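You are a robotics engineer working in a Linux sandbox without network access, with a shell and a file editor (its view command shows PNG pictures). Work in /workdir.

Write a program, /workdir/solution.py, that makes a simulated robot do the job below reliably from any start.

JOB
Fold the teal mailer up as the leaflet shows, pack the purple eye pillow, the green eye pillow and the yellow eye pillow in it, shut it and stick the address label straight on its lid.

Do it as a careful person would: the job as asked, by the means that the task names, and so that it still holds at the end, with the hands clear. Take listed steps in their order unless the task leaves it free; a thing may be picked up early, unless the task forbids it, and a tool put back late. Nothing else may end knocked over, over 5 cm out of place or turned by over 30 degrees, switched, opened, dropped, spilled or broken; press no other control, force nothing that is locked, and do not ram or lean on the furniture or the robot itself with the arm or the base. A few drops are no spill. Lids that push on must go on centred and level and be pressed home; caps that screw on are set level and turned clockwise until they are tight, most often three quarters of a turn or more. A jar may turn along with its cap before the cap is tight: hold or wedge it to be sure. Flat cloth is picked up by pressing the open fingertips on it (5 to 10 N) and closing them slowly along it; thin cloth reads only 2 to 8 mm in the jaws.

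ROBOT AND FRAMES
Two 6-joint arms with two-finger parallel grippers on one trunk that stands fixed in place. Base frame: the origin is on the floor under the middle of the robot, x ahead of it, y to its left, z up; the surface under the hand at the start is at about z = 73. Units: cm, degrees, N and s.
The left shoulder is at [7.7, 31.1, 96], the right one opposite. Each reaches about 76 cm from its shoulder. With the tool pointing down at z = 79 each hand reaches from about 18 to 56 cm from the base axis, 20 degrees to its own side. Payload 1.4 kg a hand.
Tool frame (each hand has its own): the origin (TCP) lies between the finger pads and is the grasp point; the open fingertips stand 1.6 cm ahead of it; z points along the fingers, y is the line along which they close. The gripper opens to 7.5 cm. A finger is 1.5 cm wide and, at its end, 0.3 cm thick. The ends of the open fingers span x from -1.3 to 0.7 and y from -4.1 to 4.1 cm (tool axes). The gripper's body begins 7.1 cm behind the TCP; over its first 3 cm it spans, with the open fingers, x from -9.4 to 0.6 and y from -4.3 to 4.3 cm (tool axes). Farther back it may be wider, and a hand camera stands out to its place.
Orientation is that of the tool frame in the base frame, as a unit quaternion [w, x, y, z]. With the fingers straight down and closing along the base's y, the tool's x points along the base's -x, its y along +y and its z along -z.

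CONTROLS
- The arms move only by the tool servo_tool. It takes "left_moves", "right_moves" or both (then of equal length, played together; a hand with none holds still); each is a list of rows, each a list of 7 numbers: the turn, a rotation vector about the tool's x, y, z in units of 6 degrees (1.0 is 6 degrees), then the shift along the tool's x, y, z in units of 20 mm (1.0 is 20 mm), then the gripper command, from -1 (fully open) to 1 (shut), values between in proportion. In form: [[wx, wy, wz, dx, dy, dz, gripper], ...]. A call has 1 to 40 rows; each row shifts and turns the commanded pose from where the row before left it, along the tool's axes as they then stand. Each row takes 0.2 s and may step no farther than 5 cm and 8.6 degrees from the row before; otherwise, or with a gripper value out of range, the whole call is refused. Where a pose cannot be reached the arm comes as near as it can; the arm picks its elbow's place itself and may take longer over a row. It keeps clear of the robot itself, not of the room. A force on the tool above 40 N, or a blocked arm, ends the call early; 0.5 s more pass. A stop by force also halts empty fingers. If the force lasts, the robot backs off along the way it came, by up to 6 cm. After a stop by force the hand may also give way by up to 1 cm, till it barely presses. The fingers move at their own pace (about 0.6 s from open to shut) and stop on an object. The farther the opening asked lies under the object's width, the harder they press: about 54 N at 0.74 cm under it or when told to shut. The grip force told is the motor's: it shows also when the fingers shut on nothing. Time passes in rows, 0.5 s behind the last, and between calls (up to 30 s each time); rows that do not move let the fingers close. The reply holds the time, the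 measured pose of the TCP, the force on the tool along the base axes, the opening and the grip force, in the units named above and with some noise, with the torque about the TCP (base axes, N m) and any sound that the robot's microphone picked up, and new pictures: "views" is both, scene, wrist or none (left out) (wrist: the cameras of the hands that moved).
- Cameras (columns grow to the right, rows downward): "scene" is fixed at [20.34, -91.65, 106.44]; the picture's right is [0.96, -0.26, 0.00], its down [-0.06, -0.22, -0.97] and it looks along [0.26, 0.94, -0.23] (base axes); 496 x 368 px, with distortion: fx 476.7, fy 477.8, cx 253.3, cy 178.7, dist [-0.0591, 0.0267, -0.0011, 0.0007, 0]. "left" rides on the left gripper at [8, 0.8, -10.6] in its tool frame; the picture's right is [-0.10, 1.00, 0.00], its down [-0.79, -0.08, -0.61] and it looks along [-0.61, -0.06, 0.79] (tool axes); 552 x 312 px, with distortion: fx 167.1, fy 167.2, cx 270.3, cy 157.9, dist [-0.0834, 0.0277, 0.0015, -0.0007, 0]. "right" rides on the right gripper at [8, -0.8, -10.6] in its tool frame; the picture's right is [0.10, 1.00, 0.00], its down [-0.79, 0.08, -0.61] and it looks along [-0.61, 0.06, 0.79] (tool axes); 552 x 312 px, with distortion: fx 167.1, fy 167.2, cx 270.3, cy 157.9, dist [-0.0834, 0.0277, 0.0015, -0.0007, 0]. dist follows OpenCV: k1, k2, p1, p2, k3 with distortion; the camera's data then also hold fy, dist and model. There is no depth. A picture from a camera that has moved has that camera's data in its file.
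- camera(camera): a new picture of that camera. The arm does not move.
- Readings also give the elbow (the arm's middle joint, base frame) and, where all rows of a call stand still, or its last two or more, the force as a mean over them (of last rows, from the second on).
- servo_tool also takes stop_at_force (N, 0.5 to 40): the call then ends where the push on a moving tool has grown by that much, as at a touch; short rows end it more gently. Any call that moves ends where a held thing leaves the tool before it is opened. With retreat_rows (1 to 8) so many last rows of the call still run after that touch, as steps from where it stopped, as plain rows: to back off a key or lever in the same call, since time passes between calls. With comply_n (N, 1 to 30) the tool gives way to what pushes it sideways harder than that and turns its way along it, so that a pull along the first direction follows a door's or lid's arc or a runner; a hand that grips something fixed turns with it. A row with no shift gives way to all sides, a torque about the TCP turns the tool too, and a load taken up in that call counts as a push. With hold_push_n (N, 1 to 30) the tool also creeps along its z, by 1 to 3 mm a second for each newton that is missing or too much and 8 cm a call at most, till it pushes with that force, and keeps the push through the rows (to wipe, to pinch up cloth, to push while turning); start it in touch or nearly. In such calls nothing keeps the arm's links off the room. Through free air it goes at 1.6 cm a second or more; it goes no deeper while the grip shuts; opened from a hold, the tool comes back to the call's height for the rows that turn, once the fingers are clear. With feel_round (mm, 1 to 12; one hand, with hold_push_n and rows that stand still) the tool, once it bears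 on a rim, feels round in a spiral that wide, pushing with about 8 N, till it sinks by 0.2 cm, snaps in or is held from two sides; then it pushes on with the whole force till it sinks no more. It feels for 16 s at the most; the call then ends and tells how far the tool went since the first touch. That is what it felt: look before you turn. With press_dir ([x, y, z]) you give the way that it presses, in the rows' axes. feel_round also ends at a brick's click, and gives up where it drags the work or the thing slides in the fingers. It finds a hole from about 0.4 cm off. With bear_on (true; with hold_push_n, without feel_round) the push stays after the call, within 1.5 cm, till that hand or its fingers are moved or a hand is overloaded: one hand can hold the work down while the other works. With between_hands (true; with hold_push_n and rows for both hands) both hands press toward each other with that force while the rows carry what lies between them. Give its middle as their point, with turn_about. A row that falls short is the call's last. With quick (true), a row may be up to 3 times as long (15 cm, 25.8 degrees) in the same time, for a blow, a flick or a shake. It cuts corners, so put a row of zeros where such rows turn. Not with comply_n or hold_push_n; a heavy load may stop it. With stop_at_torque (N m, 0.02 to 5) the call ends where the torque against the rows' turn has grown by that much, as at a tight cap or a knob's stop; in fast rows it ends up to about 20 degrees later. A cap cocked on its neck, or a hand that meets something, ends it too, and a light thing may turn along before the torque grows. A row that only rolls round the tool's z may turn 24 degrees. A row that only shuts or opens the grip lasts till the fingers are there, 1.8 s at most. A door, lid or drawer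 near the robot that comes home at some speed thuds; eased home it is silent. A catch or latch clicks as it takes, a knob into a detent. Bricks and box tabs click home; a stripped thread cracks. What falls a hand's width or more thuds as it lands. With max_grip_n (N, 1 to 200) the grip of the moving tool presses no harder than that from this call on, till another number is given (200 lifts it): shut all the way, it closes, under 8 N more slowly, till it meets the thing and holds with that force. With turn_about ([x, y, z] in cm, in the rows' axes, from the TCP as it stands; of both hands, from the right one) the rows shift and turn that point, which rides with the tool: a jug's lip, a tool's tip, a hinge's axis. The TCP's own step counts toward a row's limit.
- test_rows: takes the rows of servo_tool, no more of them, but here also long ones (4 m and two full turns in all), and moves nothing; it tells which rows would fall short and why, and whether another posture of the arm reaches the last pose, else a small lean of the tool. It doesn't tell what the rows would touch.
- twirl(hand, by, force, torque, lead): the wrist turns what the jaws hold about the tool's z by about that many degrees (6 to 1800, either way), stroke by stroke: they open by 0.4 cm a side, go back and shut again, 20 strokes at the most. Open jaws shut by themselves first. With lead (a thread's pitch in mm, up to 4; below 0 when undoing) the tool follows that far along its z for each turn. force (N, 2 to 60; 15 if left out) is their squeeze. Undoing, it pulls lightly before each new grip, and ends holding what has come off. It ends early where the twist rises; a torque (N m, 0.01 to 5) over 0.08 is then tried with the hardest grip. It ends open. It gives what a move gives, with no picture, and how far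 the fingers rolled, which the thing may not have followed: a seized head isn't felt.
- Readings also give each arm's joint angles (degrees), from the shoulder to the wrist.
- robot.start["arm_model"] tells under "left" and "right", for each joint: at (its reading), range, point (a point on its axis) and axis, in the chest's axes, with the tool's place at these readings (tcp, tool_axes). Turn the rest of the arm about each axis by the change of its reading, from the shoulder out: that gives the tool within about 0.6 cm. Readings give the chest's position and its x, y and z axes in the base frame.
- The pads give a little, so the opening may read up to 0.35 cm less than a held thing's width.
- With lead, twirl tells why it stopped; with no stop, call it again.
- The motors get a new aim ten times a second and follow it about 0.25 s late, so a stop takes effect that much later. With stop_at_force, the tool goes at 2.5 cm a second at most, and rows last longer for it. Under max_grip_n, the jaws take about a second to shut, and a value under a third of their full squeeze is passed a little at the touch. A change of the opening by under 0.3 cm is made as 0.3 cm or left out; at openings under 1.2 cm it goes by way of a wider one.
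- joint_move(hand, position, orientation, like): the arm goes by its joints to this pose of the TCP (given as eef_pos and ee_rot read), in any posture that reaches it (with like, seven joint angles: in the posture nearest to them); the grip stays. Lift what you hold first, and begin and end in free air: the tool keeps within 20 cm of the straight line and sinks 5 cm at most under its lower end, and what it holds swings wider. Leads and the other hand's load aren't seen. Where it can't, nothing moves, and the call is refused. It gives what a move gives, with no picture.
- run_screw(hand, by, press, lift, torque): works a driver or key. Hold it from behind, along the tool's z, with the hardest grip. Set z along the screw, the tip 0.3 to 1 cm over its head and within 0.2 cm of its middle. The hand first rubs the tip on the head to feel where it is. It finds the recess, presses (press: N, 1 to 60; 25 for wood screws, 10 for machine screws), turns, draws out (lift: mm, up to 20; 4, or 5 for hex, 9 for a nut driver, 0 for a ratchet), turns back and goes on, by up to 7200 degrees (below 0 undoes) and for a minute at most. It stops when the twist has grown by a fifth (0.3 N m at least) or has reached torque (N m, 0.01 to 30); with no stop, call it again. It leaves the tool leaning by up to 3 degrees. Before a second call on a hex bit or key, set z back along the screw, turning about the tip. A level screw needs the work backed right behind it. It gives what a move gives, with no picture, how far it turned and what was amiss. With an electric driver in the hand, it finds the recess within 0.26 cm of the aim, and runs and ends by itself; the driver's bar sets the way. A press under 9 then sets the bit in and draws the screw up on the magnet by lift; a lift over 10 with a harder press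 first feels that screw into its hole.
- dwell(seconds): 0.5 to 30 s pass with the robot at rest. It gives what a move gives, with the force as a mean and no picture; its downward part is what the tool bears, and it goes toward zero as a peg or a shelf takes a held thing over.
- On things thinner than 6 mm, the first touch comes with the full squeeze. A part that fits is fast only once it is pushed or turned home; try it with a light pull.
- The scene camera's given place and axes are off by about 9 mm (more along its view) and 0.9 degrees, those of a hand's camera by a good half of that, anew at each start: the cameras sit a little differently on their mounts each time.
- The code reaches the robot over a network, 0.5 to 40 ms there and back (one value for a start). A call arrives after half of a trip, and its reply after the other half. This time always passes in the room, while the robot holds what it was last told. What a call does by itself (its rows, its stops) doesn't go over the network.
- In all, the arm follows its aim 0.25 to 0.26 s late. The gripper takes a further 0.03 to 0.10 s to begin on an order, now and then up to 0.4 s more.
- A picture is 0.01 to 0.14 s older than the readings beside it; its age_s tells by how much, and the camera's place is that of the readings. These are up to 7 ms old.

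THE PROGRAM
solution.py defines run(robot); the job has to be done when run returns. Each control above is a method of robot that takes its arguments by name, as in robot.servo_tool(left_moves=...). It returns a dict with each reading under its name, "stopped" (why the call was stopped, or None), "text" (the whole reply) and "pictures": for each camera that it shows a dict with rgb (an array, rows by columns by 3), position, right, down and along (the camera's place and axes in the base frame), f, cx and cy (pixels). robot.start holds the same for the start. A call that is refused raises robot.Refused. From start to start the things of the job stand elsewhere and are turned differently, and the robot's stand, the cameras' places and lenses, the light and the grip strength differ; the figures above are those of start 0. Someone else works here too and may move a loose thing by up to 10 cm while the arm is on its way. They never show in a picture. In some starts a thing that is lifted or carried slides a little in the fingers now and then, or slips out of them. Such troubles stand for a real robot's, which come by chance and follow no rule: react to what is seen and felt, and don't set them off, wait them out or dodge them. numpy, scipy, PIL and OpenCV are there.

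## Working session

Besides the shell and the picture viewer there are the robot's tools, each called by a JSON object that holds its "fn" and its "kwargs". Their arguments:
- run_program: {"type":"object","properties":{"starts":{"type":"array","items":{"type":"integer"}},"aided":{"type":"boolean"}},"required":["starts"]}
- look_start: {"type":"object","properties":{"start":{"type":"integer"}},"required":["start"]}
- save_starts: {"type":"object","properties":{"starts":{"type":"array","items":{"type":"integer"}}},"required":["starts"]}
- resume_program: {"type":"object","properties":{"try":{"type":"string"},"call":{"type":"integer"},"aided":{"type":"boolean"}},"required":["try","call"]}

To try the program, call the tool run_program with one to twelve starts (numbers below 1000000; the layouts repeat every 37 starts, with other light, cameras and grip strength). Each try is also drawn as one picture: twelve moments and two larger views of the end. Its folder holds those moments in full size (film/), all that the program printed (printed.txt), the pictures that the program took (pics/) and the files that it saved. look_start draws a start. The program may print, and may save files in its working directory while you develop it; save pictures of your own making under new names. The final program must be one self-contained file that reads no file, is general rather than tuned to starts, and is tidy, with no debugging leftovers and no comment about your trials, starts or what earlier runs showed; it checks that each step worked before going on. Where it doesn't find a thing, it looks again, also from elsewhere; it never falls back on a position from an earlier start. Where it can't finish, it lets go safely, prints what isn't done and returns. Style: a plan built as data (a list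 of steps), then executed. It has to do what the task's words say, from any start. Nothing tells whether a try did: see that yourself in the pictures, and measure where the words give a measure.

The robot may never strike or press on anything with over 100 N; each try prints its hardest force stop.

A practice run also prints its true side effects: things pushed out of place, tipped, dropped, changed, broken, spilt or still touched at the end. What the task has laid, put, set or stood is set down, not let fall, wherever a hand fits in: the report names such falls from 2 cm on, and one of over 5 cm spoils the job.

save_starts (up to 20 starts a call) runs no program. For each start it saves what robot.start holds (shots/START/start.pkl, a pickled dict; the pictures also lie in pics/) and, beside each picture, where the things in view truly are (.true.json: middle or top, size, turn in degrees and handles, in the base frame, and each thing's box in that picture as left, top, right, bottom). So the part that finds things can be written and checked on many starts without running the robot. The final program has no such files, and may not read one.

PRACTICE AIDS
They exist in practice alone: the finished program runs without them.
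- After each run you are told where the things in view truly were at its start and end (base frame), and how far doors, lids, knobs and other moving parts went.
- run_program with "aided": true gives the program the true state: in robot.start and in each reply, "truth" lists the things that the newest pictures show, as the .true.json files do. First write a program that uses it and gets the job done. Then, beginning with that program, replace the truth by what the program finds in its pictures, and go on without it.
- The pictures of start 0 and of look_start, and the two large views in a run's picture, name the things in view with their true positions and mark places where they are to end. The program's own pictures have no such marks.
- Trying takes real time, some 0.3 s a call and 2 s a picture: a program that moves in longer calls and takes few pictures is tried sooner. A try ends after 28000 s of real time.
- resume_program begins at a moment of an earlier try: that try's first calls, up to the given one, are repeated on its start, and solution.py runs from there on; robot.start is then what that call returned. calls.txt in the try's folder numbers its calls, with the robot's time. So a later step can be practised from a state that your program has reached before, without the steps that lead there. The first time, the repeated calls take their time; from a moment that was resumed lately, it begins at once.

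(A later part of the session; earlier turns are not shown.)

{"fn": "run_program", "kwargs": {"starts": [32,34,35,36,126,133,130,139,142,119,131,112], "aided": true}}

```text
start 32: the program ran to its end; ended at 812 s after 534 calls; force stops 1, the hardest at 40 N; side effects: none; picture: runs/134_start32/film.png
truly, at the start (base frame, cm): teal mailer middle [31.5, 7.9, 73.1], turned -74.0 degrees; eye pillow middle [27.3, 42.8, 73.9], turned 58.0 degrees; teal mailer inside top [31.9, 8.0, 73.3], turned -74.0 degrees; eye pillow middle [42.0, 40.7, 73.9], turned -4.0 degrees; eye pillow middle [53.5, 47.4, 73.9], turned 77.0 degrees; address label middle [48.2, -31.4, 80.5], turned -73.0 degrees; teal mailer right front ear middle [25.8, -7.7, 73.1], turned to -0.0 degrees (shut 90.0, open 0.0); teal mailer right outer wall middle [35.3, -5.7, 73.1], turned to 0.0 degrees (shut 90.0, open 0.0); teal mailer front wall middle [22.0, 5.2, 73.1], turned to 0.0 degrees (shut 90.0, open 0.0); teal mailer right wall top middle [36.3, -9.1, 73.1], turned to 0.0 degrees (shut 90.0, open 0.0); teal mailer right inner wall middle [37.3, -12.5, 73.1], turned to 0.0 degrees (shut 90.0, open 0.0); teal mailer right back ear middle [44.6, -2.4, 73.1], turned to 0.0 degrees (shut 90.0, open 0.0); teal mailer back wall middle [41.1, 10.6, 73.1], turned to -0.0 degrees (shut 90.0, open 0.0); foam insert middle [36.7, 58.5, 75.3], turned -89.0 degrees; teal mailer left front ear middle [18.4, 18.2, 73.1], turned to -0.0 degrees (shut 90.0, open 0.0); teal mailer left outer wall middle [27.7, 21.5, 73.1], turned to 0.0 degrees (shut 90.0, open 0.0)
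truly, at the end (base frame, cm): teal mailer middle [47.5, 2.1, 73.1], turned -76.0 degrees; address label middle [47.9, 0.4, 79.6], turned -77.0 degrees; teal mailer front wall middle [41.0, 0.5, 76.4], turned to 89.2 degrees (shut 90.0, open 0.0); teal mailer tuck flap middle [41.3, 0.6, 76.3], turned to 88.8 degrees (shut 90.0, open 0.0); teal mailer lid middle [47.5, 2.1, 79.4], turned to 90.8 degrees (shut 90.0, open 0.0); teal mailer left wall top middle [45.0, 12.3, 79.7], turned to 87.0 degrees (shut 90.0, open 0.0); teal mailer left inner wall middle [45.1, 12.0, 76.5], turned to 92.3 degrees (shut 90.0, open 0.0); teal mailer left outer wall middle [44.9, 12.7, 76.4], turned to 89.6 degrees (shut 90.0, open 0.0); teal mailer right wall top middle [50.0, -8.1, 79.7], turned to 84.2 degrees (shut 90.0, open 0.0); teal mailer right inner wall middle [49.9, -7.7, 76.5], turned to 95.2 degrees (shut 90.0, open 0.0); teal mailer right outer wall middle [50.1, -8.4, 76.4], turned to 89.6 degrees (shut 90.0, open 0.0); label feeder middle [51.8, -30.3, 76.7], turned -73.0 degrees; foam insert middle [36.7, 58.5, 75.3], turned -89.0 degrees; mailer leaflet middle [79.1, 3.0, 86.3], turned -90.0 degrees; greeting card middle [54.3, 57.5, 76.6], turned -90.0 degrees
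truly, parts that move: teal mailer right front ear turns from 90 (shut) to 0 (open) degrees: -0 at the start, -0.3 to 163.5 on the way, 89.6 at the end; teal mailer right outer wall turns from 90 (shut) to 0 (open) degrees: 0 at the start, -0.1 to 90.4 on the way, 89.6 at the end; teal mailer front wall turns from 90 (shut) to 0 (open) degrees: 0 at the start, 0 to 89.5 on the way, 89.2 at the end; teal mailer right wall top turns from 90 (shut) to 0 (open) degrees: 0 at the start, 0 to 93.7 on the way, 84.2 at the end; teal mailer right inner wall turns from 90 (shut) to 0 (open) degrees: 0 at the start, 0 to 112.9 on the way, 95.2 at the end; teal mailer right back ear turns from 90 (shut) to 0 (open) degrees: 0 at the start, -20.8 to 168.1 on the way, 89.6 at the end; teal mailer back wall turns from 90 (shut) to 0 (open) degrees: -0 at the start, -0.1 to 149.7 on the way, 91.2 at the end; teal mailer left front ear turns from 90 (shut) to 0 (open) degrees: -0 at the start, -0 to 161.5 on the way, 89.6 at the end
gave up: stick the label on

start 34: the program ran to its end; ended at 873 s after 557 calls; force stops 0; side effects: none; picture: runs/134_start34/film.png
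truly, at the start (base frame, cm): teal mailer middle [39.2, -6.7, 73.1], turned -114.0 degrees; eye pillow middle [32.2, 30.2, 73.9], turned -161.0 degrees; teal mailer inside top [39.5, -6.9, 73.3], turned -114.0 degrees; eye pillow middle [44.4, 33.3, 73.9], turned 17.0 degrees; eye pillow middle [62.1, 26.4, 73.9], turned -4.0 degrees; address label middle [53.1, -39.8, 80.5], turned -61.0 degrees; teal mailer front wall middle [30.1, -2.7, 73.1], turned to 0.0 degrees (shut 90.0, open 0.0); teal mailer right front ear middle [24.8, -15.1, 73.1], turned to -0.0 degrees (shut 90.0, open 0.0); teal mailer right outer wall middle [33.5, -19.6, 73.1], turned to 0.0 degrees (shut 90.0, open 0.0); teal mailer right wall top middle [32.0, -22.9, 73.1], turned to 0.0 degrees (shut 90.0, open 0.0); teal mailer back wall middle [48.2, -10.7, 73.1], turned to -0.0 degrees (shut 90.0, open 0.0); teal mailer left front ear middle [35.6, 9.6, 73.1], turned to -0.0 degrees (shut 90.0, open 0.0); teal mailer right back ear middle [42.7, -23.0, 73.1], turned to 0.0 degrees (shut 90.0, open 0.0); teal mailer right inner wall middle [30.6, -26.1, 73.1], turned to 0.0 degrees (shut 90.0, open 0.0); teal mailer left outer wall middle [44.8, 6.2, 73.1], turned to 0.0 degrees (shut 90.0, open 0.0); teal mailer left inner wall middle [47.7, 12.7, 73.1], turned to 0.0 degrees (shut 90.0, open 0.0)
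truly, at the end (base frame, cm): address label middle [46.9, 0.6, 79.6], turned -78.0 degrees; foam insert middle [41.7, 48.5, 75.3], turned -89.0 degrees; teal mailer left wall top middle [44.2, 12.7, 79.6], turned to 92.3 degrees (shut 90.0, open 0.0); teal mailer left front ear middle [40.6, 11.9, 76.3], turned to 89.6 degrees (shut 90.0, open 0.0); teal mailer left outer wall middle [44.1, 13.1, 76.4], turned to 89.6 degrees (shut 90.0, open 0.0); teal mailer left inner wall middle [44.2, 12.4, 76.4], turned to 87.1 degrees (shut 90.0, open 0.0); label feeder middle [56.5, -38.0, 76.7], turned -61.0 degrees; teal mailer right wall top middle [48.9, -7.8, 79.7], turned to 86.1 degrees (shut 90.0, open 0.0); tear bar middle [33.5, -63.0, 75.4], turned -90.0 degrees; teal mailer right outer wall middle [49.0, -8.1, 76.4], turned to 89.6 degrees (shut 90.0, open 0.0); greeting card middle [59.3, 47.5, 76.6], turned -90.0 degrees; guide rod middle [38.4, -63.0, 75.0], turned -90.0 degrees; teal mailer right inner wall middle [48.8, -7.4, 76.5], turned to 93.2 degrees (shut 90.0, open 0.0); bar holder middle [35.7, -63.0, 74.0], turned -90.0 degrees; card holder middle [59.2, 47.5, 73.9], turned -90.0 degrees; teal mailer lid middle [46.6, 2.5, 79.4], turned to 91.0 degrees (shut 90.0, open 0.0)
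truly, parts that move: teal mailer front wall turns from 90 (shut) to 0 (open) degrees: 0 at the start, 0 to 89.6 on the way, 89.3 at the end; teal mailer right front ear turns from 90 (shut) to 0 (open) degrees: -0 at the start, -0 to 168.3 on the way, 89.6 at the end; teal mailer right outer wall turns from 90 (shut) to 0 (open) degrees: 0 at the start, -0.1 to 90.5 on the way, 89.6 at the end; teal mailer right wall top turns from 90 (shut) to 0 (open) degrees: 0 at the start, 0 to 94.6 on the way, 86.1 at the end; teal mailer back wall turns from 90 (shut) to 0 (open) degrees: -0 at the start, -0.1 to 149.9 on the way, 91.1 at the end; teal mailer left front ear turns from 90 (shut) to 0 (open) degrees: -0 at the start, -0 to 168.4 on the way, 89.6 at the end; teal mailer right back ear turns from 90 (shut) to 0 (open) degrees: 0 at the start, -14.4 to 169.1 on the way, 89.6 at the end; teal mailer right inner wall turns from 90 (shut) to 0 (open) degrees: 0 at the start, 0 to 111.2 on the way, 93.2 at the end

start 35: the program ran to its end; ended at 936 s after 612 calls; force stops 1, the hardest at 40 N; side effects: none; picture: runs/134_start35/film.png
truly, at the start (base frame, cm): teal mailer middle [40.0, 0.9, 73.1], turned -124.0 degrees; eye pillow middle [35.7, 42.6, 73.9], turned -87.0 degrees; teal mailer inside top [40.3, 0.7, 73.3], turned -124.0 degrees; eye pillow middle [43.5, 32.0, 73.9], turned -180.0 degrees; eye pillow middle [52.8, 34.2, 73.9], turned 25.0 degrees; address label middle [61.0, -36.5, 80.5], turned -53.0 degrees; teal mailer right front ear middle [24.3, -4.8, 73.1], turned to -0.0 degrees (shut 90.0, open 0.0); teal mailer right outer wall middle [32.1, -10.8, 73.1], turned to 0.0 degrees (shut 90.0, open 0.0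); teal mailer right wall top middle [30.1, -13.8, 73.1], turned to 0.0 degrees (shut 90.0, open 0.0); teal mailer front wall middle [31.8, 6.4, 73.1], turned to 0.0 degrees (shut 90.0, open 0.0); teal mailer right inner wall middle [28.1, -16.7, 73.1], turned to 0.0 degrees (shut 90.0, open 0.0); teal mailer right back ear middle [40.5, -15.7, 73.1], turned to 0.0 degrees (shut 90.0, open 0.0); teal mailer left front ear middle [39.4, 17.6, 73.1], turned to -0.0 degrees (shut 90.0, open 0.0); teal mailer back wall middle [48.2, -4.6, 73.1], turned to -0.0 degrees (shut 90.0, open 0.0); teal mailer left outer wall middle [47.8, 12.6, 73.1], turned to 0.0 degrees (shut 90.0, open 0.0); teal mailer left wall top middle [49.8, 15.6, 73.1], turned to 0.0 degrees (shut 90.0, open 0.0)
truly, at the end (base frame, cm): address label middle [45.7, 0.9, 79.6], turned -79.0 degrees; teal mailer left wall top middle [43.5, 12.8, 79.7], turned to 83.1 degrees (shut 90.0, open 0.0); foam insert middle [41.7, 53.5, 75.3], turned -89.0 degrees; teal mailer left outer wall middle [43.4, 13.2, 76.4], turned to 89.6 degrees (shut 90.0, open 0.0); teal mailer left inner wall middle [43.5, 12.5, 76.5], turned to 96.3 degrees (shut 90.0, open 0.0); tear bar middle [33.5, -58.0, 75.4], turned -90.0 degrees; guide rod middle [38.4, -58.0, 75.0], turned -90.0 degrees; bar holder middle [35.7, -58.0, 74.0], turned -90.0 degrees; teal mailer right wall top middle [47.7, -7.8, 79.7], turned to 89.8 degrees (shut 90.0, open 0.0); teal mailer right outer wall middle [47.8, -8.1, 76.4], turned to 89.6 degrees (shut 90.0, open 0.0); cheek plate middle [51.7, -54.6, 76.4], turned -90.0 degrees; teal mailer right inner wall middle [47.6, -7.4, 76.5], turned to 89.5 degrees (shut 90.0, open 0.0); cheek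 plate middle [51.7, -58.2, 76.4], turned -90.0 degrees; label feeder middle [64.0, -34.2, 76.7], turned -53.0 degrees; teal mailer lid middle [45.6, 2.5, 79.4], turned to 91.0 degrees (shut 90.0, open 0.0); teal mailer front wall middle [39.0, 1.2, 76.4], turned to 89.3 degrees (shut 90.0, open 0.0)
truly, parts that move: teal mailer right front ear turns from 90 (shut) to 0 (open) degrees: -0 at the start, -0.3 to 170.3 on the way, 89.6 at the end; teal mailer right outer wall turns from 90 (shut) to 0 (open) degrees: 0 at the start, -0.1 to 90.4 on the way, 89.6 at the end; teal mailer right wall top turns from 90 (shut) to 0 (open) degrees: 0 at the start, 0 to 98.6 on the way, 89.8 at the end; teal mailer front wall turns from 90 (shut) to 0 (open) degrees: 0 at the start, 0 to 89.5 on the way, 89.3 at the end; teal mailer right inner wall turns from 90 (shut) to 0 (open) degrees: 0 at the start, 0 to 104.1 on the way, 89.5 at the end; teal mailer right back ear turns from 90 (shut) to 0 (open) degrees: 0 at the start, -15 to 169 on the way, 89.6 at the end; teal mailer left front ear turns from 90 (shut) to 0 (open) degrees: -0 at the start, -0 to 162.8 on the way, 89.6 at the end; teal mailer back wall turns from 90 (shut) to 0 (open) degrees: -0 at the start, -0.1 to 150.2 on the way, 91 at the end

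start 36: the program ran to its end; ended at 798 s after 505 calls; force stops 1, the hardest at 40 N; side effects: none; picture: runs/134_start36/film.png
truly, at the start (base frame, cm): teal mailer middle [33.1, -8.2, 73.1], turned -109.0 degrees; eye pillow middle [26.9, 28.6, 73.9], turned -180.0 degrees; teal mailer inside top [33.5, -8.3, 73.3], turned -109.0 degrees; eye pillow middle [39.0, 27.7, 73.9], turned 23.0 degrees; eye pillow middle [54.9, 23.4, 73.9], turned 161.0 degrees; address label middle [47.9, -40.0, 80.5], turned -81.0 degrees; teal mailer back wall middle [42.5, -11.5, 73.1], turned to -0.0 degrees (shut 90.0, open 0.0); teal mailer right back ear middle [37.8, -24.2, 73.1], turned to 0.0 degrees (shut 90.0, open 0.0); teal mailer right outer wall middle [28.4, -21.5, 73.1], turned to 0.0 degrees (shut 90.0, open 0.0); teal mailer right wall top middle [27.2, -24.9, 73.1], turned to 0.0 degrees (shut 90.0, open 0.0); teal mailer lid middle [51.6, -14.7, 73.1], turned to -0.0 degrees (shut 90.0, open 0.0); teal mailer right lid wing middle [47.7, -26.2, 73.1], turned to 0.0 degrees (shut 90.0, open 0.0); teal mailer right inner wall middle [26.0, -28.2, 73.1], turned to 0.0 degrees (shut 90.0, open 0.0); teal mailer front wall middle [23.8, -4.9, 73.1], turned to 0.0 degrees (shut 90.0, open 0.0); teal mailer right front ear middle [19.4, -17.6, 73.1], turned to -0.0 degrees (shut 90.0, open 0.0); foam insert middle [36.7, 48.5, 75.3], turned -89.0 degrees
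truly, at the end (base frame, cm): address label middle [46.9, -0.8, 79.6], turned -79.0 degrees; foam insert middle [36.7, 48.5, 75.3], turned -89.0 degrees; label feeder middle [51.7, -39.5, 76.7], turned -81.0 degrees; teal mailer left wall top middle [44.0, 11.4, 79.7], turned to 87.8 degrees (shut 90.0, open 0.0); teal mailer left outer wall middle [43.9, 11.7, 76.4], turned to 89.6 degrees (shut 90.0, open 0.0); teal mailer left inner wall middle [44.1, 11.0, 76.5], turned to 91.5 degrees (shut 90.0, open 0.0); greeting card middle [54.3, 47.5, 76.6], turned -90.0 degrees; teal mailer left lid wing middle [44.3, 10.1, 77.0], turned to 103.1 degrees (shut 90.0, open 0.0); teal mailer right wall top middle [48.6, -9.1, 79.7], turned to 84.3 degrees (shut 90.0, open 0.0); card holder middle [54.2, 47.5, 73.9], turned -90.0 degrees; teal mailer right outer wall middle [48.7, -9.4, 76.4], turned to 89.6 degrees (shut 90.0, open 0.0); teal mailer right inner wall middle [48.6, -8.7, 76.5], turned to 95.0 degrees (shut 90.0, open 0.0); lavender tube middle [54.2, 54.5, 76.8], turned -90.0 degrees; guide rod middle [33.4, -63.0, 75.0], turned -90.0 degrees; cheek plate middle [46.7, -59.6, 76.4], turned -90.0 degrees; tear bar middle [28.5, -63.0, 75.4], turned -90.0 degrees
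truly, parts that move: teal mailer back wall turns from 90 (shut) to 0 (open) degrees: -0 at the start, -0.1 to 150.3 on the way, 91 at the end; teal mailer right back ear turns from 90 (shut) to 0 (open) degrees: 0 at the start, -21.9 to 167.4 on the way, 89.8 at the end; teal mailer right outer wall turns from 90 (shut) to 0 (open) degrees: 0 at the start, -0.1 to 90.4 on the way, 89.6 at the end; teal mailer right wall top turns from 90 (shut) to 0 (open) degrees: 0 at the start, 0 to 99.5 on the way, 84.3 at the end; teal mailer lid turns from 90 (shut) to 0 (open) degrees: -0 at the start, -2.9 to 91.2 on the way, 91.1 at the end; teal mailer right lid wing turns from 90 (shut) to 0 (open) degrees: 0 at the start, -13.2 to 172 on the way, 94.6 at the end; teal mailer right inner wall turns from 90 (shut) to 0 (open) degrees: 0 at the start, 0 to 111.6 on the way, 95 at the end; teal mailer front wall turns from 90 (shut) to 0 (open) degrees: 0 at the start, 0 to 89.8 on the way, 89.4 at the end

start 126: the program ran to its end; ended at 826 s after 532 calls; force stops 0; side effects: none; picture: runs/134_start126/film.png
truly, at the start (base frame, cm): teal mailer middle [39.5, -2.0, 73.1], turned -78.0 degrees; eye pillow middle [36.8, 35.0, 73.9], turned 109.0 degrees; teal mailer inside top [39.9, -1.9, 73.3], turned -78.0 degrees; eye pillow middle [50.7, 31.4, 73.9], turned 0.0 degrees; eye pillow middle [64.6, 28.5, 73.9], turned 164.0 degrees; address label middle [58.3, -25.2, 80.5], turned -87.0 degrees; tear bar middle [33.5, -58.0, 75.4], turned -90.0 degrees; guide rod middle [38.4, -58.0, 75.0], turned -90.0 degrees; teal mailer left inner wall middle [35.0, 18.8, 73.1], turned to 0.0 degrees (shut 90.0, open 0.0); bar holder middle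 [35.7, -58.0, 74.0], turned -90.0 degrees; teal mailer left wall top middle [35.7, 15.3, 73.1], turned to 0.0 degrees (shut 90.0, open 0.0); teal mailer left outer wall middle [36.5, 11.8, 73.1], turned to 0.0 degrees (shut 90.0, open 0.0); teal mailer left front ear middle [27.1, 9.1, 73.1], turned to -0.0 degrees (shut 90.0, open 0.0); teal mailer left back ear middle [46.2, 13.3, 73.1], turned to 0.0 degrees (shut 90.0, open 0.0); cheek plate middle [51.7, -54.6, 76.4], turned -90.0 degrees; teal mailer right inner wall middle [44.1, -22.7, 73.1], turned to 0.0 degrees (shut 90.0, open 0.0)
truly, at the end (base frame, cm): address label middle [47.7, 0.4, 79.6], turned -77.0 degrees; teal mailer left wall top middle [44.8, 12.5, 79.7], turned to 88.4 degrees (shut 90.0, open 0.0); foam insert middle [41.7, 53.5, 75.3], turned -89.0 degrees; teal mailer left front ear middle [41.2, 11.7, 76.3], turned to 89.6 degrees (shut 90.0, open 0.0); teal mailer left outer wall middle [44.7, 12.8, 76.4], turned to 89.6 degrees (shut 90.0, open 0.0); teal mailer left inner wall middle [44.9, 12.1, 76.5], turned to 90.9 degrees (shut 90.0, open 0.0); tear bar middle [33.5, -58.0, 75.4], turned -90.0 degrees; guide rod middle [38.4, -58.0, 75.0], turned -90.0 degrees; bar holder middle [35.7, -58.0, 74.0], turned -90.0 degrees; teal mailer right wall top middle [48.9, -8.2, 79.7], turned to 85.3 degrees (shut 90.0, open 0.0); cheek plate middle [51.7, -54.6, 76.4], turned -90.0 degrees; teal mailer right outer wall middle [48.9, -8.5, 76.4], turned to 89.6 degrees (shut 90.0, open 0.0); teal mailer right inner wall middle [48.8, -7.8, 76.5], turned to 94.1 degrees (shut 90.0, open 0.0); label feeder middle [62.1, -25.0, 76.7], turned -87.0 degrees; cheek plate middle [51.7, -58.2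, 76.4], turned -90.0 degrees; greeting card middle [59.3, 52.5, 76.6], turned -90.0 degrees
truly, parts that move: teal mailer left inner wall turns from 90 (shut) to 0 (open) degrees: 0 at the start, -0.3 to 111.5 on the way, 90.9 at the end; teal mailer left wall top turns from 90 (shut) to 0 (open) degrees: 0 at the start, -0.2 to 99.3 on the way, 88.4 at the end; teal mailer left outer wall turns from 90 (shut) to 0 (open) degrees: 0 at the start, 0 to 90.4 on the way, 89.6 at the end; teal mailer left front ear turns from 90 (shut) to 0 (open) degrees: -0 at the start, -0 to 166.9 on the way, 89.6 at the end; teal mailer left back ear turns from 90 (shut) to 0 (open) degrees: 0 at the start, -30.7 to 160.4 on the way, 89.6 at the end; teal mailer right inner wall turns from 90 (shut) to 0 (open) degrees: 0 at the start, 0 to 109.9 on the way, 94.1 at the end; teal mailer right front ear turns from 90 (shut) to 0 (open) degrees: -0 at the start, -0.1 to 164.4 on the way, 89.6 at the end; teal mailer right wall top turns from 90 (shut) to 0 (open) degrees: 0 at the start, 0 to 99.2 on the way, 85.3 at the end

start 133: the program ran to its end; ended at 850 s after 544 calls; force stops 0; side effects: none; picture: runs/134_start133/film.png
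truly, at the start (base frame, cm): teal mailer middle [29.2, -10.7, 73.1], turned -73.0 degrees; eye pillow middle [26.7, 25.6, 73.9], turned -51.0 degrees; teal mailer inside top [29.6, -10.6, 73.3], turned -73.0 degrees; eye pillow middle [45.3, 31.1, 73.9], turned 122.0 degrees; eye pillow middle [49.4, 16.2, 73.9], turned 17.0 degrees; address label middle [51.3, -35.5, 80.5], turned -98.0 degrees; foam insert middle [31.7, 43.5, 75.3], turned -89.0 degrees; teal mailer back wall middle [38.7, -7.8, 73.1], turned to -0.0 degrees (shut 90.0, open 0.0); teal mailer front wall middle [19.8, -13.6, 73.1], turned to 0.0 degrees (shut 90.0, open 0.0); teal mailer left outer wall middle [25.1, 2.8, 73.1], turned to 0.0 degrees (shut 90.0, open 0.0); teal mailer right outer wall middle [33.4, -24.2, 73.1], turned to 0.0 degrees (shut 90.0, open 0.0); teal mailer left back ear middle [34.6, 5.1, 73.1], turned to 0.0 degrees (shut 90.0, open 0.0); teal mailer right back ear middle [42.6, -20.7, 73.1], turned to 0.0 degrees (shut 90.0, open 0.0); gift tray middle [31.7, 62.0, 75.1], turned -90.0 degrees; teal mailer lid middle [48.0, -4.9, 73.1], turned to -0.0 degrees (shut 90.0, open 0.0); teal mailer left wall top middle [24.0, 6.2, 73.1], turned to 0.0 degrees (shut 90.0, open 0.0)
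truly, at the end (base frame, cm): address label middle [46.3, -1.3, 79.6], turned -78.0 degrees; foam insert middle [31.7, 43.5, 75.3], turned -89.0 degrees; greeting card middle [49.3, 42.5, 76.6], turned -90.0 degrees; card holder middle [49.2, 42.5, 73.9], turned -90.0 degrees; lavender tube middle [49.2, 49.5, 76.8], turned -90.0 degrees; label feeder middle [55.1, -36.0, 76.7], turned -98.0 degrees; teal mailer left wall top middle [43.9, 10.5, 79.7], turned to 88.7 degrees (shut 90.0, open 0.0); teal mailer left outer wall middle [43.8, 10.8, 76.4], turned to 89.6 degrees (shut 90.0, open 0.0); teal mailer left inner wall middle [44.0, 10.1, 76.5], turned to 90.7 degrees (shut 90.0, open 0.0); teal mailer right wall top middle [48.2, -10.1, 79.7], turned to 87.5 degrees (shut 90.0, open 0.0); teal mailer left lid wing middle [44.1, 9.1, 77.0], turned to 103.1 degrees (shut 90.0, open 0.0); gift tray middle [31.7, 62.0, 75.1], turned -90.0 degrees; roll-on bottle middle [49.2, 55.0, 76.2], turned -90.0 degrees; teal mailer right outer wall middle [48.2, -10.5, 76.4], turned to 89.6 degrees (shut 90.0, open 0.0); teal mailer right inner wall middle [48.1, -9.8, 76.5], turned to 91.9 degrees (shut 90.0, open 0.0); pillow mist bottle middle [49.2, 60.5, 77.2], turned -90.0 degrees
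truly, parts that move: teal mailer back wall turns from 90 (shut) to 0 (open) degrees: -0 at the start, -0 to 147.6 on the way, 91.2 at the end; teal mailer front wall turns from 90 (shut) to 0 (open) degrees: 0 at the start, -1.1 to 89.5 on the way, 89.2 at the end; teal mailer left outer wall turns from 90 (shut) to 0 (open) degrees: 0 at the start, -0.1 to 90.4 on the way, 89.6 at the end; teal mailer right outer wall turns from 90 (shut) to 0 (open) degrees: 0 at the start, -2.1 to 90.4 on the way, 89.6 at the end; teal mailer left back ear turns from 90 (shut) to 0 (open) degrees: 0 at the start, -24.9 to 155.6 on the way, 89.6 at the end; teal mailer right back ear turns from 90 (shut) to 0 (open) degrees: 0 at the start, -24.9 to 168.6 on the way, 89.6 at the end; teal mailer lid turns from 90 (shut) to 0 (open) degrees: -0 at the start, -14.6 to 91 on the way, 90.9 at the end; teal mailer left wall top turns from 90 (shut) to 0 (open) degrees: 0 at the start, -0.3 to 99.4 on the way, 88.7 at the end

start 130: the program ran to its end; ended at 822 s after 529 calls; force stops 0; side effects: none; picture: runs/134_start130/film.png
truly, at the start (base frame, cm): teal mailer middle [41.3, -10.7, 73.1], turned -90.0 degrees; eye pillow middle [36.8, 22.6, 73.9], turned -128.0 degrees; teal mailer inside top [41.7, -10.7, 73.3], turned -90.0 degrees; eye pillow middle [46.8, 36.9, 73.9], turned -12.0 degrees; eye pillow middle [52.5, 21.2, 73.9], turned -107.0 degrees; address label middle [60.7, -35.5, 80.5], turned -65.0 degrees; teal mailer front wall middle [31.4, -10.8, 73.1], turned to 0.0 degrees (shut 90.0, open 0.0); teal mailer right front ear middle [31.6, -24.2, 73.1], turned to -0.0 degrees (shut 90.0, open 0.0); teal mailer left front ear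 middle [31.5, 2.7, 73.1], turned to -0.0 degrees (shut 90.0, open 0.0); teal mailer right outer wall middle [41.3, -24.8, 73.1], turned to 0.0 degrees (shut 90.0, open 0.0); teal mailer left outer wall middle [41.3, 3.4, 73.1], turned to 0.0 degrees (shut 90.0, open 0.0); foam insert middle [41.7, 48.5, 75.3], turned -89.0 degrees; teal mailer back wall middle [51.2, -10.7, 73.1], turned to -0.0 degrees (shut 90.0, open 0.0); teal mailer right wall top middle [41.3, -28.4, 73.1], turned to 0.0 degrees (shut 90.0, open 0.0); teal mailer left wall top middle [41.2, 7.0, 73.1], turned to 0.0 degrees (shut 90.0, open 0.0); teal mailer right inner wall middle [41.3, -31.9, 73.1], turned to 0.0 degrees (shut 90.0, open 0.0)
truly, at the end (base frame, cm): address label middle [46.9, -0.7, 79.6], turned -77.0 degrees; foam insert middle [41.7, 48.5, 75.3], turned -89.0 degrees; teal mailer left wall top middle [44.3, 11.6, 79.7], turned to 84.2 degrees (shut 90.0, open 0.0); teal mailer left outer wall middle [44.2, 11.9, 76.4], turned to 89.6 degrees (shut 90.0, open 0.0); teal mailer left inner wall middle [44.3, 11.2, 76.5], turned to 95.1 degrees (shut 90.0, open 0.0); teal mailer right wall top middle [48.4, -9.1, 79.7], turned to 85.0 degrees (shut 90.0, open 0.0); teal mailer right outer wall middle [48.4, -9.4, 76.4], turned to 89.6 degrees (shut 90.0, open 0.0); teal mailer right inner wall middle [48.3, -8.7, 76.5], turned to 94.3 degrees (shut 90.0, open 0.0); greeting card middle [59.3, 47.5, 76.6], turned -90.0 degrees; tear bar middle [33.5, -63.0, 75.4], turned -90.0 degrees; guide rod middle [38.4, -63.0, 75.0], turned -90.0 degrees; bar holder middle [35.7, -63.0, 74.0], turned -90.0 degrees; card holder middle [59.2, 47.5, 73.9], turned -90.0 degrees; label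 feeder middle [64.2, -33.9, 76.7], turned -65.0 degrees; cheek plate middle [51.7, -59.6, 76.4], turned -90.0 degrees; teal mailer lid middle [46.3, 1.3, 79.4], turned to 90.9 degrees (shut 90.0, open 0.0)
truly, parts that move: teal mailer front wall turns from 90 (shut) to 0 (open) degrees: 0 at the start, 0 to 89.8 on the way, 89.2 at the end; teal mailer right front ear turns from 90 (shut) to 0 (open) degrees: -0 at the start, -0.2 to 170.5 on the way, 89.6 at the end; teal mailer left front ear turns from 90 (shut) to 0 (open) degrees: -0 at the start, -0 to 162.5 on the way, 89.6 at the end; teal mailer right outer wall turns from 90 (shut) to 0 (open) degrees: 0 at the start, -0.1 to 90.4 on the way, 89.6 at the end; teal mailer left outer wall turns from 90 (shut) to 0 (open) degrees: 0 at the start, 0 to 90.3 on the way, 89.6 at the end; teal mailer back wall turns from 90 (shut) to 0 (open) degrees: -0 at the start, -0.1 to 149.6 on the way, 91.1 at the end; teal mailer right wall top turns from 90 (shut) to 0 (open) degrees: 0 at the start, 0 to 99.4 on the way, 85 at the end; teal mailer left wall top turns from 90 (shut) to 0 (open) degrees: 0 at the start, -0.2 to 99.5 on the way, 84.2 at the end

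start 139: the program ran to its end; ended at 831 s after 530 calls; force stops 1, the hardest at 40 N; side effects: none; picture: runs/134_start139/film.png
truly, at the start (base frame, cm): teal mailer middle [40.1, -12.3, 73.1], turned -110.0 degrees; eye pillow middle [32.7, 27.1, 73.9], turned 30.0 degrees; teal mailer inside top [40.5, -12.4, 73.3], turned -110.0 degrees; eye pillow middle [45.0, 30.1, 73.9], turned -152.0 degrees; eye pillow middle [55.7, 15.1, 73.9], turned 42.0 degrees; address label middle [59.9, -40.5, 80.5], turned -70.0 degrees; teal mailer right outer wall middle [35.3, -25.5, 73.1], turned to 0.0 degrees (shut 90.0, open 0.0); teal mailer right front ear middle [26.4, -21.6, 73.1], turned to -0.0 degrees (shut 90.0, open 0.0); teal mailer front wall middle [30.8, -8.9, 73.1], turned to 0.0 degrees (shut 90.0, open 0.0); teal mailer right wall top middle [34.1, -28.9, 73.1], turned to 0.0 degrees (shut 90.0, open 0.0); teal mailer left front ear middle [35.5, 3.8, 73.1], turned to -0.0 degrees (shut 90.0, open 0.0); teal mailer right back ear middle [44.7, -28.3, 73.1], turned to 0.0 degrees (shut 90.0, open 0.0); teal mailer back wall middle [49.5, -15.6, 73.1], turned to -0.0 degrees (shut 90.0, open 0.0); teal mailer right inner wall middle [32.9, -32.2, 73.1], turned to 0.0 degrees (shut 90.0, open 0.0); teal mailer left inner wall middle [47.3, 7.7, 73.1], turned to 0.0 degrees (shut 90.0, open 0.0); teal mailer left wall top middle [46.1, 4.4, 73.1], turned to 0.0 degrees (shut 90.0, open 0.0)
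truly, at the end (base frame, cm): address label middle [47.4, -0.9, 79.6], turned -77.0 degrees; foam insert middle [41.7, 43.5, 75.3], turned -89.0 degrees; teal mailer left wall top middle [44.7, 11.0, 79.7], turned to 85.6 degrees (shut 90.0, open 0.0); teal mailer left outer wall middle [44.6, 11.4, 76.4], turned to 89.6 degrees (shut 90.0, open 0.0); teal mailer left inner wall middle [44.7, 10.7, 76.5], turned to 93.7 degrees (shut 90.0, open 0.0); teal mailer right wall top middle [49.5, -9.4, 79.7], turned to 90.1 degrees (shut 90.0, open 0.0); greeting card middle [59.3, 42.5, 76.6], turned -90.0 degrees; teal mailer right outer wall middle [49.6, -9.8, 76.4], turned to 89.6 degrees (shut 90.0, open 0.0); teal mailer right inner wall middle [49.4, -9.1, 76.4], turned to 89.3 degrees (shut 90.0, open 0.0); gift tray middle [41.7, 62.0, 75.1], turned -90.0 degrees; card holder middle [59.2, 42.5, 73.9], turned -90.0 degrees; lavender tube middle [59.2, 49.5, 76.8], turned -90.0 degrees; label feeder middle [63.5, -39.2, 76.7], turned -70.0 degrees; teal mailer front wall middle [40.6, -0.7, 76.4], turned to 89.3 degrees (shut 90.0, open 0.0); teal mailer tuck flap middle [40.8, -0.7, 76.3], turned to 88.7 degrees (shut 90.0, open 0.0); teal mailer lid middle [47.1, 0.8, 79.4], turned to 90.9 degrees (shut 90.0, open 0.0)
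truly, parts that move: teal mailer right outer wall turns from 90 (shut) to 0 (open) degrees: 0 at the start, -0.1 to 90.4 on the way, 89.6 at the end; teal mailer right front ear turns from 90 (shut) to 0 (open) degrees: -0 at the start, -0 to 164.4 on the way, 89.6 at the end; teal mailer front wall turns from 90 (shut) to 0 (open) degrees: 0 at the start, 0 to 89.5 on the way, 89.3 at the end; teal mailer right wall top turns from 90 (shut) to 0 (open) degrees: 0 at the start, 0 to 99.3 on the way, 90.1 at the end; teal mailer left front ear turns from 90 (shut) to 0 (open) degrees: -0 at the start, -0 to 168.2 on the way, 89.6 at the end; teal mailer right back ear turns from 90 (shut) to 0 (open) degrees: 0 at the start, -14.4 to 169 on the way, 89.6 at the end; teal mailer back wall turns from 90 (shut) to 0 (open) degrees: -0 at the start, -0.1 to 149.9 on the way, 91.1 at the end; teal mailer right inner wall turns from 90 (shut) to 0 (open) degrees: 0 at the start, 0 to 110.9 on the way, 89.3 at the end

start 142: the program ran to its end; ended at 883 s after 573 calls; force stops 1, the hardest at 40 N; side effects: none; picture: runs/134_start142/film.png
truly, at the start (base frame, cm): teal mailer middle [41.4, -1.9, 73.1], turned -105.0 degrees; eye pillow middle [31.9, 33.2, 73.9], turned -28.0 degrees; teal mailer inside top [41.8, -2.0, 73.3], turned -105.0 degrees; eye pillow middle [43.0, 38.2, 73.9], turned -175.0 degrees; eye pillow middle [56.7, 33.0, 73.9], turned 118.0 degrees; address label middle [52.2, -37.8, 80.5], turned -71.0 degrees; foam insert middle [41.7, 53.5, 75.3], turned -89.0 degrees; teal mailer right front ear middle [28.5, -12.3, 73.1], turned to -0.0 degrees (shut 90.0, open 0.0); teal mailer front wall middle [31.9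, 0.7, 73.1], turned to 0.0 degrees (shut 90.0, open 0.0); gift tray middle [41.7, 72.0, 75.1], turned -90.0 degrees; teal mailer right outer wall middle [37.7, -15.5, 73.1], turned to 0.0 degrees (shut 90.0, open 0.0); teal mailer right wall top middle [36.8, -19.0, 73.1], turned to 0.0 degrees (shut 90.0, open 0.0); teal mailer right inner wall middle [35.8, -22.4, 73.1], turned to 0.0 degrees (shut 90.0, open 0.0); teal mailer left front ear middle [35.6, 13.7, 73.1], turned to -0.0 degrees (shut 90.0, open 0.0); teal mailer right back ear middle [47.3, -17.5, 73.1], turned to 0.0 degrees (shut 90.0, open 0.0); teal mailer back wall middle [51.0, -4.5, 73.1], turned to -0.0 degrees (shut 90.0, open 0.0)
truly, at the end (base frame, cm): address label middle [45.2, 1.0, 79.6], turned -78.0 degrees; teal mailer left wall top middle [41.9, 13.1, 79.7], turned to 85.6 degrees (shut 90.0, open 0.0); teal mailer left front ear middle [38.3, 12.2, 76.3], turned to 89.6 degrees (shut 90.0, open 0.0); teal mailer left outer wall middle [41.8, 13.4, 76.4], turned to 89.6 degrees (shut 90.0, open 0.0); foam insert middle [41.7, 53.5, 75.3], turned -89.0 degrees; teal mailer left inner wall middle [42.0, 12.7, 76.5], turned to 93.8 degrees (shut 90.0, open 0.0); label feeder middle [55.8, -36.6, 76.7], turned -71.0 degrees; tear bar middle [33.5, -58.0, 75.4], turned -90.0 degrees; guide rod middle [38.4, -58.0, 75.0], turned -90.0 degrees; bar holder middle [35.7, -58.0, 74.0], turned -90.0 degrees; teal mailer right wall top middle [47.0, -7.3, 79.7], turned to 88.3 degrees (shut 90.0, open 0.0); teal mailer right outer wall middle [47.1, -7.6, 76.4], turned to 89.6 degrees (shut 90.0, open 0.0); teal mailer right inner wall middle [46.9, -7.0, 76.5], turned to 91.1 degrees (shut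 90.0, open 0.0); cheek plate middle [51.7, -54.6, 76.4], turned -90.0 degrees; teal mailer lid middle [44.5, 2.9, 79.4], turned to 91.0 degrees (shut 90.0, open 0.0); cheek plate middle [51.7, -58.2, 76.4], turned -90.0 degrees
truly, parts that move: teal mailer right front ear turns from 90 (shut) to 0 (open) degrees: -0 at the start, -0 to 169.1 on the way, 89.6 at the end; teal mailer front wall turns from 90 (shut) to 0 (open) degrees: 0 at the start, 0 to 89.5 on the way, 89.3 at the end; teal mailer right outer wall turns from 90 (shut) to 0 (open) degrees: 0 at the start, -0.1 to 90.4 on the way, 89.6 at the end; teal mailer right wall top turns from 90 (shut) to 0 (open) degrees: 0 at the start, 0 to 99.1 on the way, 88.3 at the end; teal mailer right inner wall turns from 90 (shut) to 0 (open) degrees: 0 at the start, 0 to 110.2 on the way, 91.1 at the end; teal mailer left front ear turns from 90 (shut) to 0 (open) degrees: -0 at the start, -0 to 167.4 on the way, 89.6 at the end; teal mailer right back ear turns from 90 (shut) to 0 (open) degrees: 0 at the start, -17.5 to 172 on the way, 89.6 at the end; teal mailer back wall turns from 90 (shut) to 0 (open) degrees: -0 at the start, -0.1 to 150.8 on the way, 91 at the end

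start 119: the program ran to its end; ended at 817 s after 516 calls; force stops 2, the hardest at 40 N; side effects: none; picture: runs/134_start119/film.png
truly, at the start (base frame, cm): teal mailer middle [31.2, 3.9, 73.1], turned -84.0 degrees; eye pillow middle [51.8, 29.0, 73.9], turned -117.0 degrees; teal mailer inside top [31.6, 3.9, 73.3], turned -84.0 degrees; eye pillow middle [21.5, 42.2, 73.9], turned 28.0 degrees; eye pillow middle [37.5, 41.4, 73.9], turned 138.0 degrees; address label middle [51.8, -22.1, 80.5], turned -84.0 degrees; teal mailer front wall middle [21.4, 2.8, 73.1], turned to 0.0 degrees (shut 90.0, open 0.0); teal mailer right front ear middle [22.9, -10.6, 73.1], turned to -0.0 degrees (shut 90.0, open 0.0); teal mailer right outer wall middle [32.7, -10.1, 73.1], turned to 0.0 degrees (shut 90.0, open 0.0); teal mailer right wall top middle [33.1, -13.7, 73.1], turned to 0.0 degrees (shut 90.0, open 0.0); teal mailer back wall middle [41.1, 4.9, 73.1], turned to -0.0 degrees (shut 90.0, open 0.0); teal mailer right back ear middle [42.4, -8.5, 73.1], turned to 0.0 degrees (shut 90.0, open 0.0); teal mailer right inner wall middle [33.5, -17.2, 73.1], turned to 0.0 degrees (shut 90.0, open 0.0); teal mailer left front ear middle [20.1, 16.3, 73.1], turned to -0.0 degrees (shut 90.0, open 0.0); teal mailer left outer wall middle [29.8, 17.9, 73.1], turned to 0.0 degrees (shut 90.0, open 0.0); teal mailer left inner wall middle [29.0, 25.0, 73.1], turned to 0.0 degrees (shut 90.0, open 0.0)
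truly, at the end (base frame, cm): address label middle [45.7, -1.2, 79.6], turned -75.0 degrees; cheek plate middle [41.7, -49.6, 76.4], turned -90.0 degrees; guide rod middle [28.4, -53.0, 75.0], turned -90.0 degrees; tear bar middle [23.5, -53.0, 75.4], turned -90.0 degrees; bar holder middle [25.7, -53.0, 74.0], turned -90.0 degrees; cheek plate middle [41.7, -53.2, 76.4], turned -90.0 degrees; teal mailer left wall top middle [42.2, 10.8, 79.7], turned to 89.0 degrees (shut 90.0, open 0.0); teal mailer left front ear middle [38.6, 9.8, 76.3], turned to 89.6 degrees (shut 90.0, open 0.0); teal mailer left outer wall middle [42.1, 11.1, 76.4], turned to 89.6 degrees (shut 90.0, open 0.0); cheek plate middle [41.7, -56.8, 76.4], turned 90.0 degrees; teal mailer left inner wall middle [42.3, 10.4, 76.5], turned to 90.4 degrees (shut 90.0, open 0.0); foam insert middle [31.7, 58.5, 75.3], turned -89.0 degrees; cheek holder middle [41.7, -55.0, 73.7], turned -90.0 degrees; label feeder middle [55.5, -21.7, 76.7], turned -84.0 degrees; teal mailer right wall top middle [47.7, -9.5, 79.6], turned to 91.9 degrees (shut 90.0, open 0.0); teal mailer right outer wall middle [47.8, -9.8, 76.4], turned to 89.6 degrees (shut 90.0, open 0.0)
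truly, parts that move: teal mailer front wall turns from 90 (shut) to 0 (open) degrees: 0 at the start, 0 to 89.5 on the way, 89.2 at the end; teal mailer right front ear turns from 90 (shut) to 0 (open) degrees: -0 at the start, -0 to 165 on the way, 89.6 at the end; teal mailer right outer wall turns from 90 (shut) to 0 (open) degrees: 0 at the start, -0.1 to 90.4 on the way, 89.6 at the end; teal mailer right wall top turns from 90 (shut) to 0 (open) degrees: 0 at the start, 0 to 99.4 on the way, 91.9 at the end; teal mailer back wall turns from 90 (shut) to 0 (open) degrees: -0 at the start, -0.1 to 150.9 on the way, 91.1 at the end; teal mailer right back ear turns from 90 (shut) to 0 (open) degrees: 0 at the start, -29.6 to 167.5 on the way, 89.6 at the end; teal mailer right inner wall turns from 90 (shut) to 0 (open) degrees: 0 at the start, 0 to 108.5 on the way, 87.5 at the end; teal mailer left front ear turns from 90 (shut) to 0 (open) degrees: -0 at the start, -0 to 163.8 on the way, 89.6 at the end

start 131: the program ran to its end; ended at 878 s after 556 calls; force stops 1, the hardest at 40 N; side effects: none; picture: runs/134_start131/film.png
truly, at the start (base frame, cm): teal mailer middle [27.5, -1.3, 73.1], turned -94.0 degrees; eye pillow middle [21.7, 36.4, 73.9], turned 171.0 degrees; teal mailer inside top [27.9, -1.4, 73.3], turned -94.0 degrees; eye pillow middle [34.9, 35.5, 73.9], turned -31.0 degrees; eye pillow middle [44.3, 20.8, 73.9], turned 71.0 degrees; address label middle [45.9, -24.6, 80.5], turned -125.0 degrees; teal mailer left inner wall middle [29.0, 19.8, 73.1], turned to 0.0 degrees (shut 90.0, open 0.0); teal mailer left wall top middle [28.8, 16.3, 73.1], turned to 0.0 degrees (shut 90.0, open 0.0); teal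 mailer left outer wall middle [28.5, 12.7, 73.1], turned to 0.0 degrees (shut 90.0, open 0.0); teal mailer left back ear middle [38.2, 11.4, 73.1], turned to 0.0 degrees (shut 90.0, open 0.0); teal mailer back wall middle [37.4, -2.0, 73.1], turned to -0.0 degrees (shut 90.0, open 0.0); teal mailer front wall middle [17.6, -0.6, 73.1], turned to 0.0 degrees (shut 90.0, open 0.0); teal mailer left front ear middle [18.7, 12.8, 73.1], turned to -0.0 degrees (shut 90.0, open 0.0); teal mailer right outer wall middle [26.5, -15.4, 73.1], turned to 0.0 degrees (shut 90.0, open 0.0); teal mailer right back ear middle [36.3, -15.5, 73.1], turned to 0.0 degrees (shut 90.0, open 0.0); teal mailer right front ear middle [16.8, -14.1, 73.1], turned to -0.0 degrees (shut 90.0, open 0.0)
truly, at the end (base frame, cm): address label middle [47.9, 4.3, 79.6], turned -78.0 degrees; label feeder middle [49.0, -26.8, 76.7], turned -125.0 degrees; teal mailer left wall top middle [44.9, 16.4, 79.7], turned to 86.1 degrees (shut 90.0, open 0.0); teal mailer left outer wall middle [44.9, 16.8, 76.4], turned to 89.6 degrees (shut 90.0, open 0.0); foam insert middle [31.7, 53.5, 75.3], turned -89.0 degrees; teal mailer left inner wall middle [45.0, 16.1, 76.5], turned to 93.2 degrees (shut 90.0, open 0.0); cheek plate middle [41.7, -54.6, 76.4], turned -90.0 degrees; guide rod middle [28.4, -58.0, 75.0], turned -90.0 degrees; greeting card middle [49.3, 52.5, 76.6], turned -90.0 degrees; tear bar middle [23.5, -58.0, 75.4], turned -90.0 degrees; cheek plate middle [41.7, -58.2, 76.4], turned -90.0 degrees; bar holder middle [25.7, -58.0, 74.0], turned -90.0 degrees; card holder middle [49.2, 52.5, 73.9], turned -90.0 degrees; teal mailer lid middle [47.2, 6.2, 79.4], turned to 91.2 degrees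 (shut 90.0, open 0.0); teal mailer front wall middle [40.6, 4.8, 76.4], turned to 89.6 degrees (shut 90.0, open 0.0); cheek holder middle [41.7, -60.0, 73.7], turned -90.0 degrees
truly, parts that move: teal mailer left inner wall turns from 90 (shut) to 0 (open) degrees: 0 at the start, -0.1 to 110.9 on the way, 93.2 at the end; teal mailer left wall top turns from 90 (shut) to 0 (open) degrees: 0 at the start, -0.3 to 99.3 on the way, 86.1 at the end; teal mailer left outer wall turns from 90 (shut) to 0 (open) degrees: 0 at the start, 0 to 90.4 on the way, 89.6 at the end; teal mailer left back ear turns from 90 (shut) to 0 (open) degrees: 0 at the start, -29.4 to 158.6 on the way, 89.6 at the end; teal mailer back wall turns from 90 (shut) to 0 (open) degrees: -0 at the start, -0.1 to 149.4 on the way, 90.8 at the end; teal mailer front wall turns from 90 (shut) to 0 (open) degrees: 0 at the start, 0 to 91.2 on the way, 89.6 at the end; teal mailer left front ear turns from 90 (shut) to 0 (open) degrees: -0 at the start, -0 to 166.5 on the way, 89.6 at the end; teal mailer right outer wall turns from 90 (shut) to 0 (open) degrees: 0 at the start, -0.1 to 90.4 on the way, 89.6 at the end

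start 112: the program ran to its end; ended at 856 s after 545 calls; force stops 2, the hardest at 40 N; side effects: none; picture: runs/134_start112/film.png
truly, at the start (base frame, cm): teal mailer middle [40.3, 2.3, 73.1], turned -110.0 degrees; eye pillow middle [28.4, 28.6, 73.9], turned 62.0 degrees; teal mailer inside top [40.7, 2.1, 73.3], turned -110.0 degrees; eye pillow middle [48.8, 37.5, 73.9], turned 46.0 degrees; eye pillow middle [66.5, 40.5, 73.9], turned 167.0 degrees; address label middle [50.6, -32.2, 80.5], turned -66.0 degrees; guide rod middle [38.4, -53.0, 75.0], turned -90.0 degrees; tear bar middle [33.5, -53.0, 75.4], turned -90.0 degrees; bar holder middle [35.7, -53.0, 74.0], turned -90.0 degrees; cheek plate middle [51.7, -49.6, 76.4], turned -90.0 degrees; cheek plate middle [51.7, -53.2, 76.4], turned -90.0 degrees; cheek plate middle [51.7, -56.8, 76.4], turned 90.0 degrees; teal mailer left inner wall middle [47.7, 22.2, 73.1], turned to 0.0 degrees (shut 90.0, open 0.0); teal mailer left front ear middle [35.8, 18.3, 73.1], turned to -0.0 degrees (shut 90.0, open 0.0); cheek holder middle [51.7, -55.0, 73.7], turned -90.0 degrees; cheek plate middle [51.7, -60.4, 76.4], turned -90.0 degrees
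truly, at the end (base frame, cm): address label middle [42.4, -1.5, 79.7], turned -81.0 degrees; tear bar middle [33.5, -53.0, 75.4], turned -90.0 degrees; guide rod middle [38.4, -53.0, 75.0], turned -90.0 degrees; teal mailer left wall top middle [40.2, 10.8, 79.7], turned to 85.0 degrees (shut 90.0, open 0.0); bar holder middle [35.7, -53.0, 74.0], turned -90.0 degrees; label feeder middle [54.1, -30.7, 76.7], turned -66.0 degrees; teal mailer left outer wall middle [40.1, 11.1, 76.4], turned to 89.6 degrees (shut 90.0, open 0.0); teal mailer left inner wall middle [40.3, 10.4, 76.5], turned to 94.4 degrees (shut 90.0, open 0.0); teal mailer right wall top middle [43.9, -9.9, 79.7], turned to 89.5 degrees (shut 90.0, open 0.0); cheek plate middle [51.7, -49.6, 76.4], turned -90.0 degrees; teal mailer right outer wall middle [44.0, -10.2, 76.4], turned to 89.6 degrees (shut 90.0, open 0.0); teal mailer right inner wall middle [43.8, -9.5, 76.5], turned to 89.9 degrees (shut 90.0, open 0.0); foam insert middle [41.7, 58.5, 75.3], turned -89.0 degrees; cheek plate middle [51.7, -53.2, 76.4], turned -90.0 degrees; cheek plate middle [51.7, -56.8, 76.4], turned 90.0 degrees; cheek holder middle [51.7, -55.0, 73.7], turned -90.0 degrees
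truly, parts that move: teal mailer left inner wall turns from 90 (shut) to 0 (open) degrees: 0 at the start, -0.3 to 111.6 on the way, 94.4 at the end; teal mailer left front ear turns from 90 (shut) to 0 (open) degrees: -0 at the start, -0 to 164.4 on the way, 89.6 at the end; teal mailer right inner wall turns from 90 (shut) to 0 (open) degrees: 0 at the start, 0 to 111.1 on the way, 89.9 at the end; teal mailer right wall top turns from 90 (shut) to 0 (open) degrees: 0 at the start, 0 to 99.2 on the way, 89.5 at the end; teal mailer left wall top turns from 90 (shut) to 0 (open) degrees: 0 at the start, -0.2 to 99.2 on the way, 85 at the end; teal mailer right outer wall turns from 90 (shut) to 0 (open) degrees: 0 at the start, -0.1 to 90.4 on the way, 89.6 at the end; teal mailer front wall turns from 90 (shut) to 0 (open) degrees: 0 at the start, 0 to 89.5 on the way, 89.5 at the end; teal mailer left outer wall turns from 90 (shut) to 0 (open) degrees: 0 at the start, 0 to 90.4 on the way, 89.6 at the end
```

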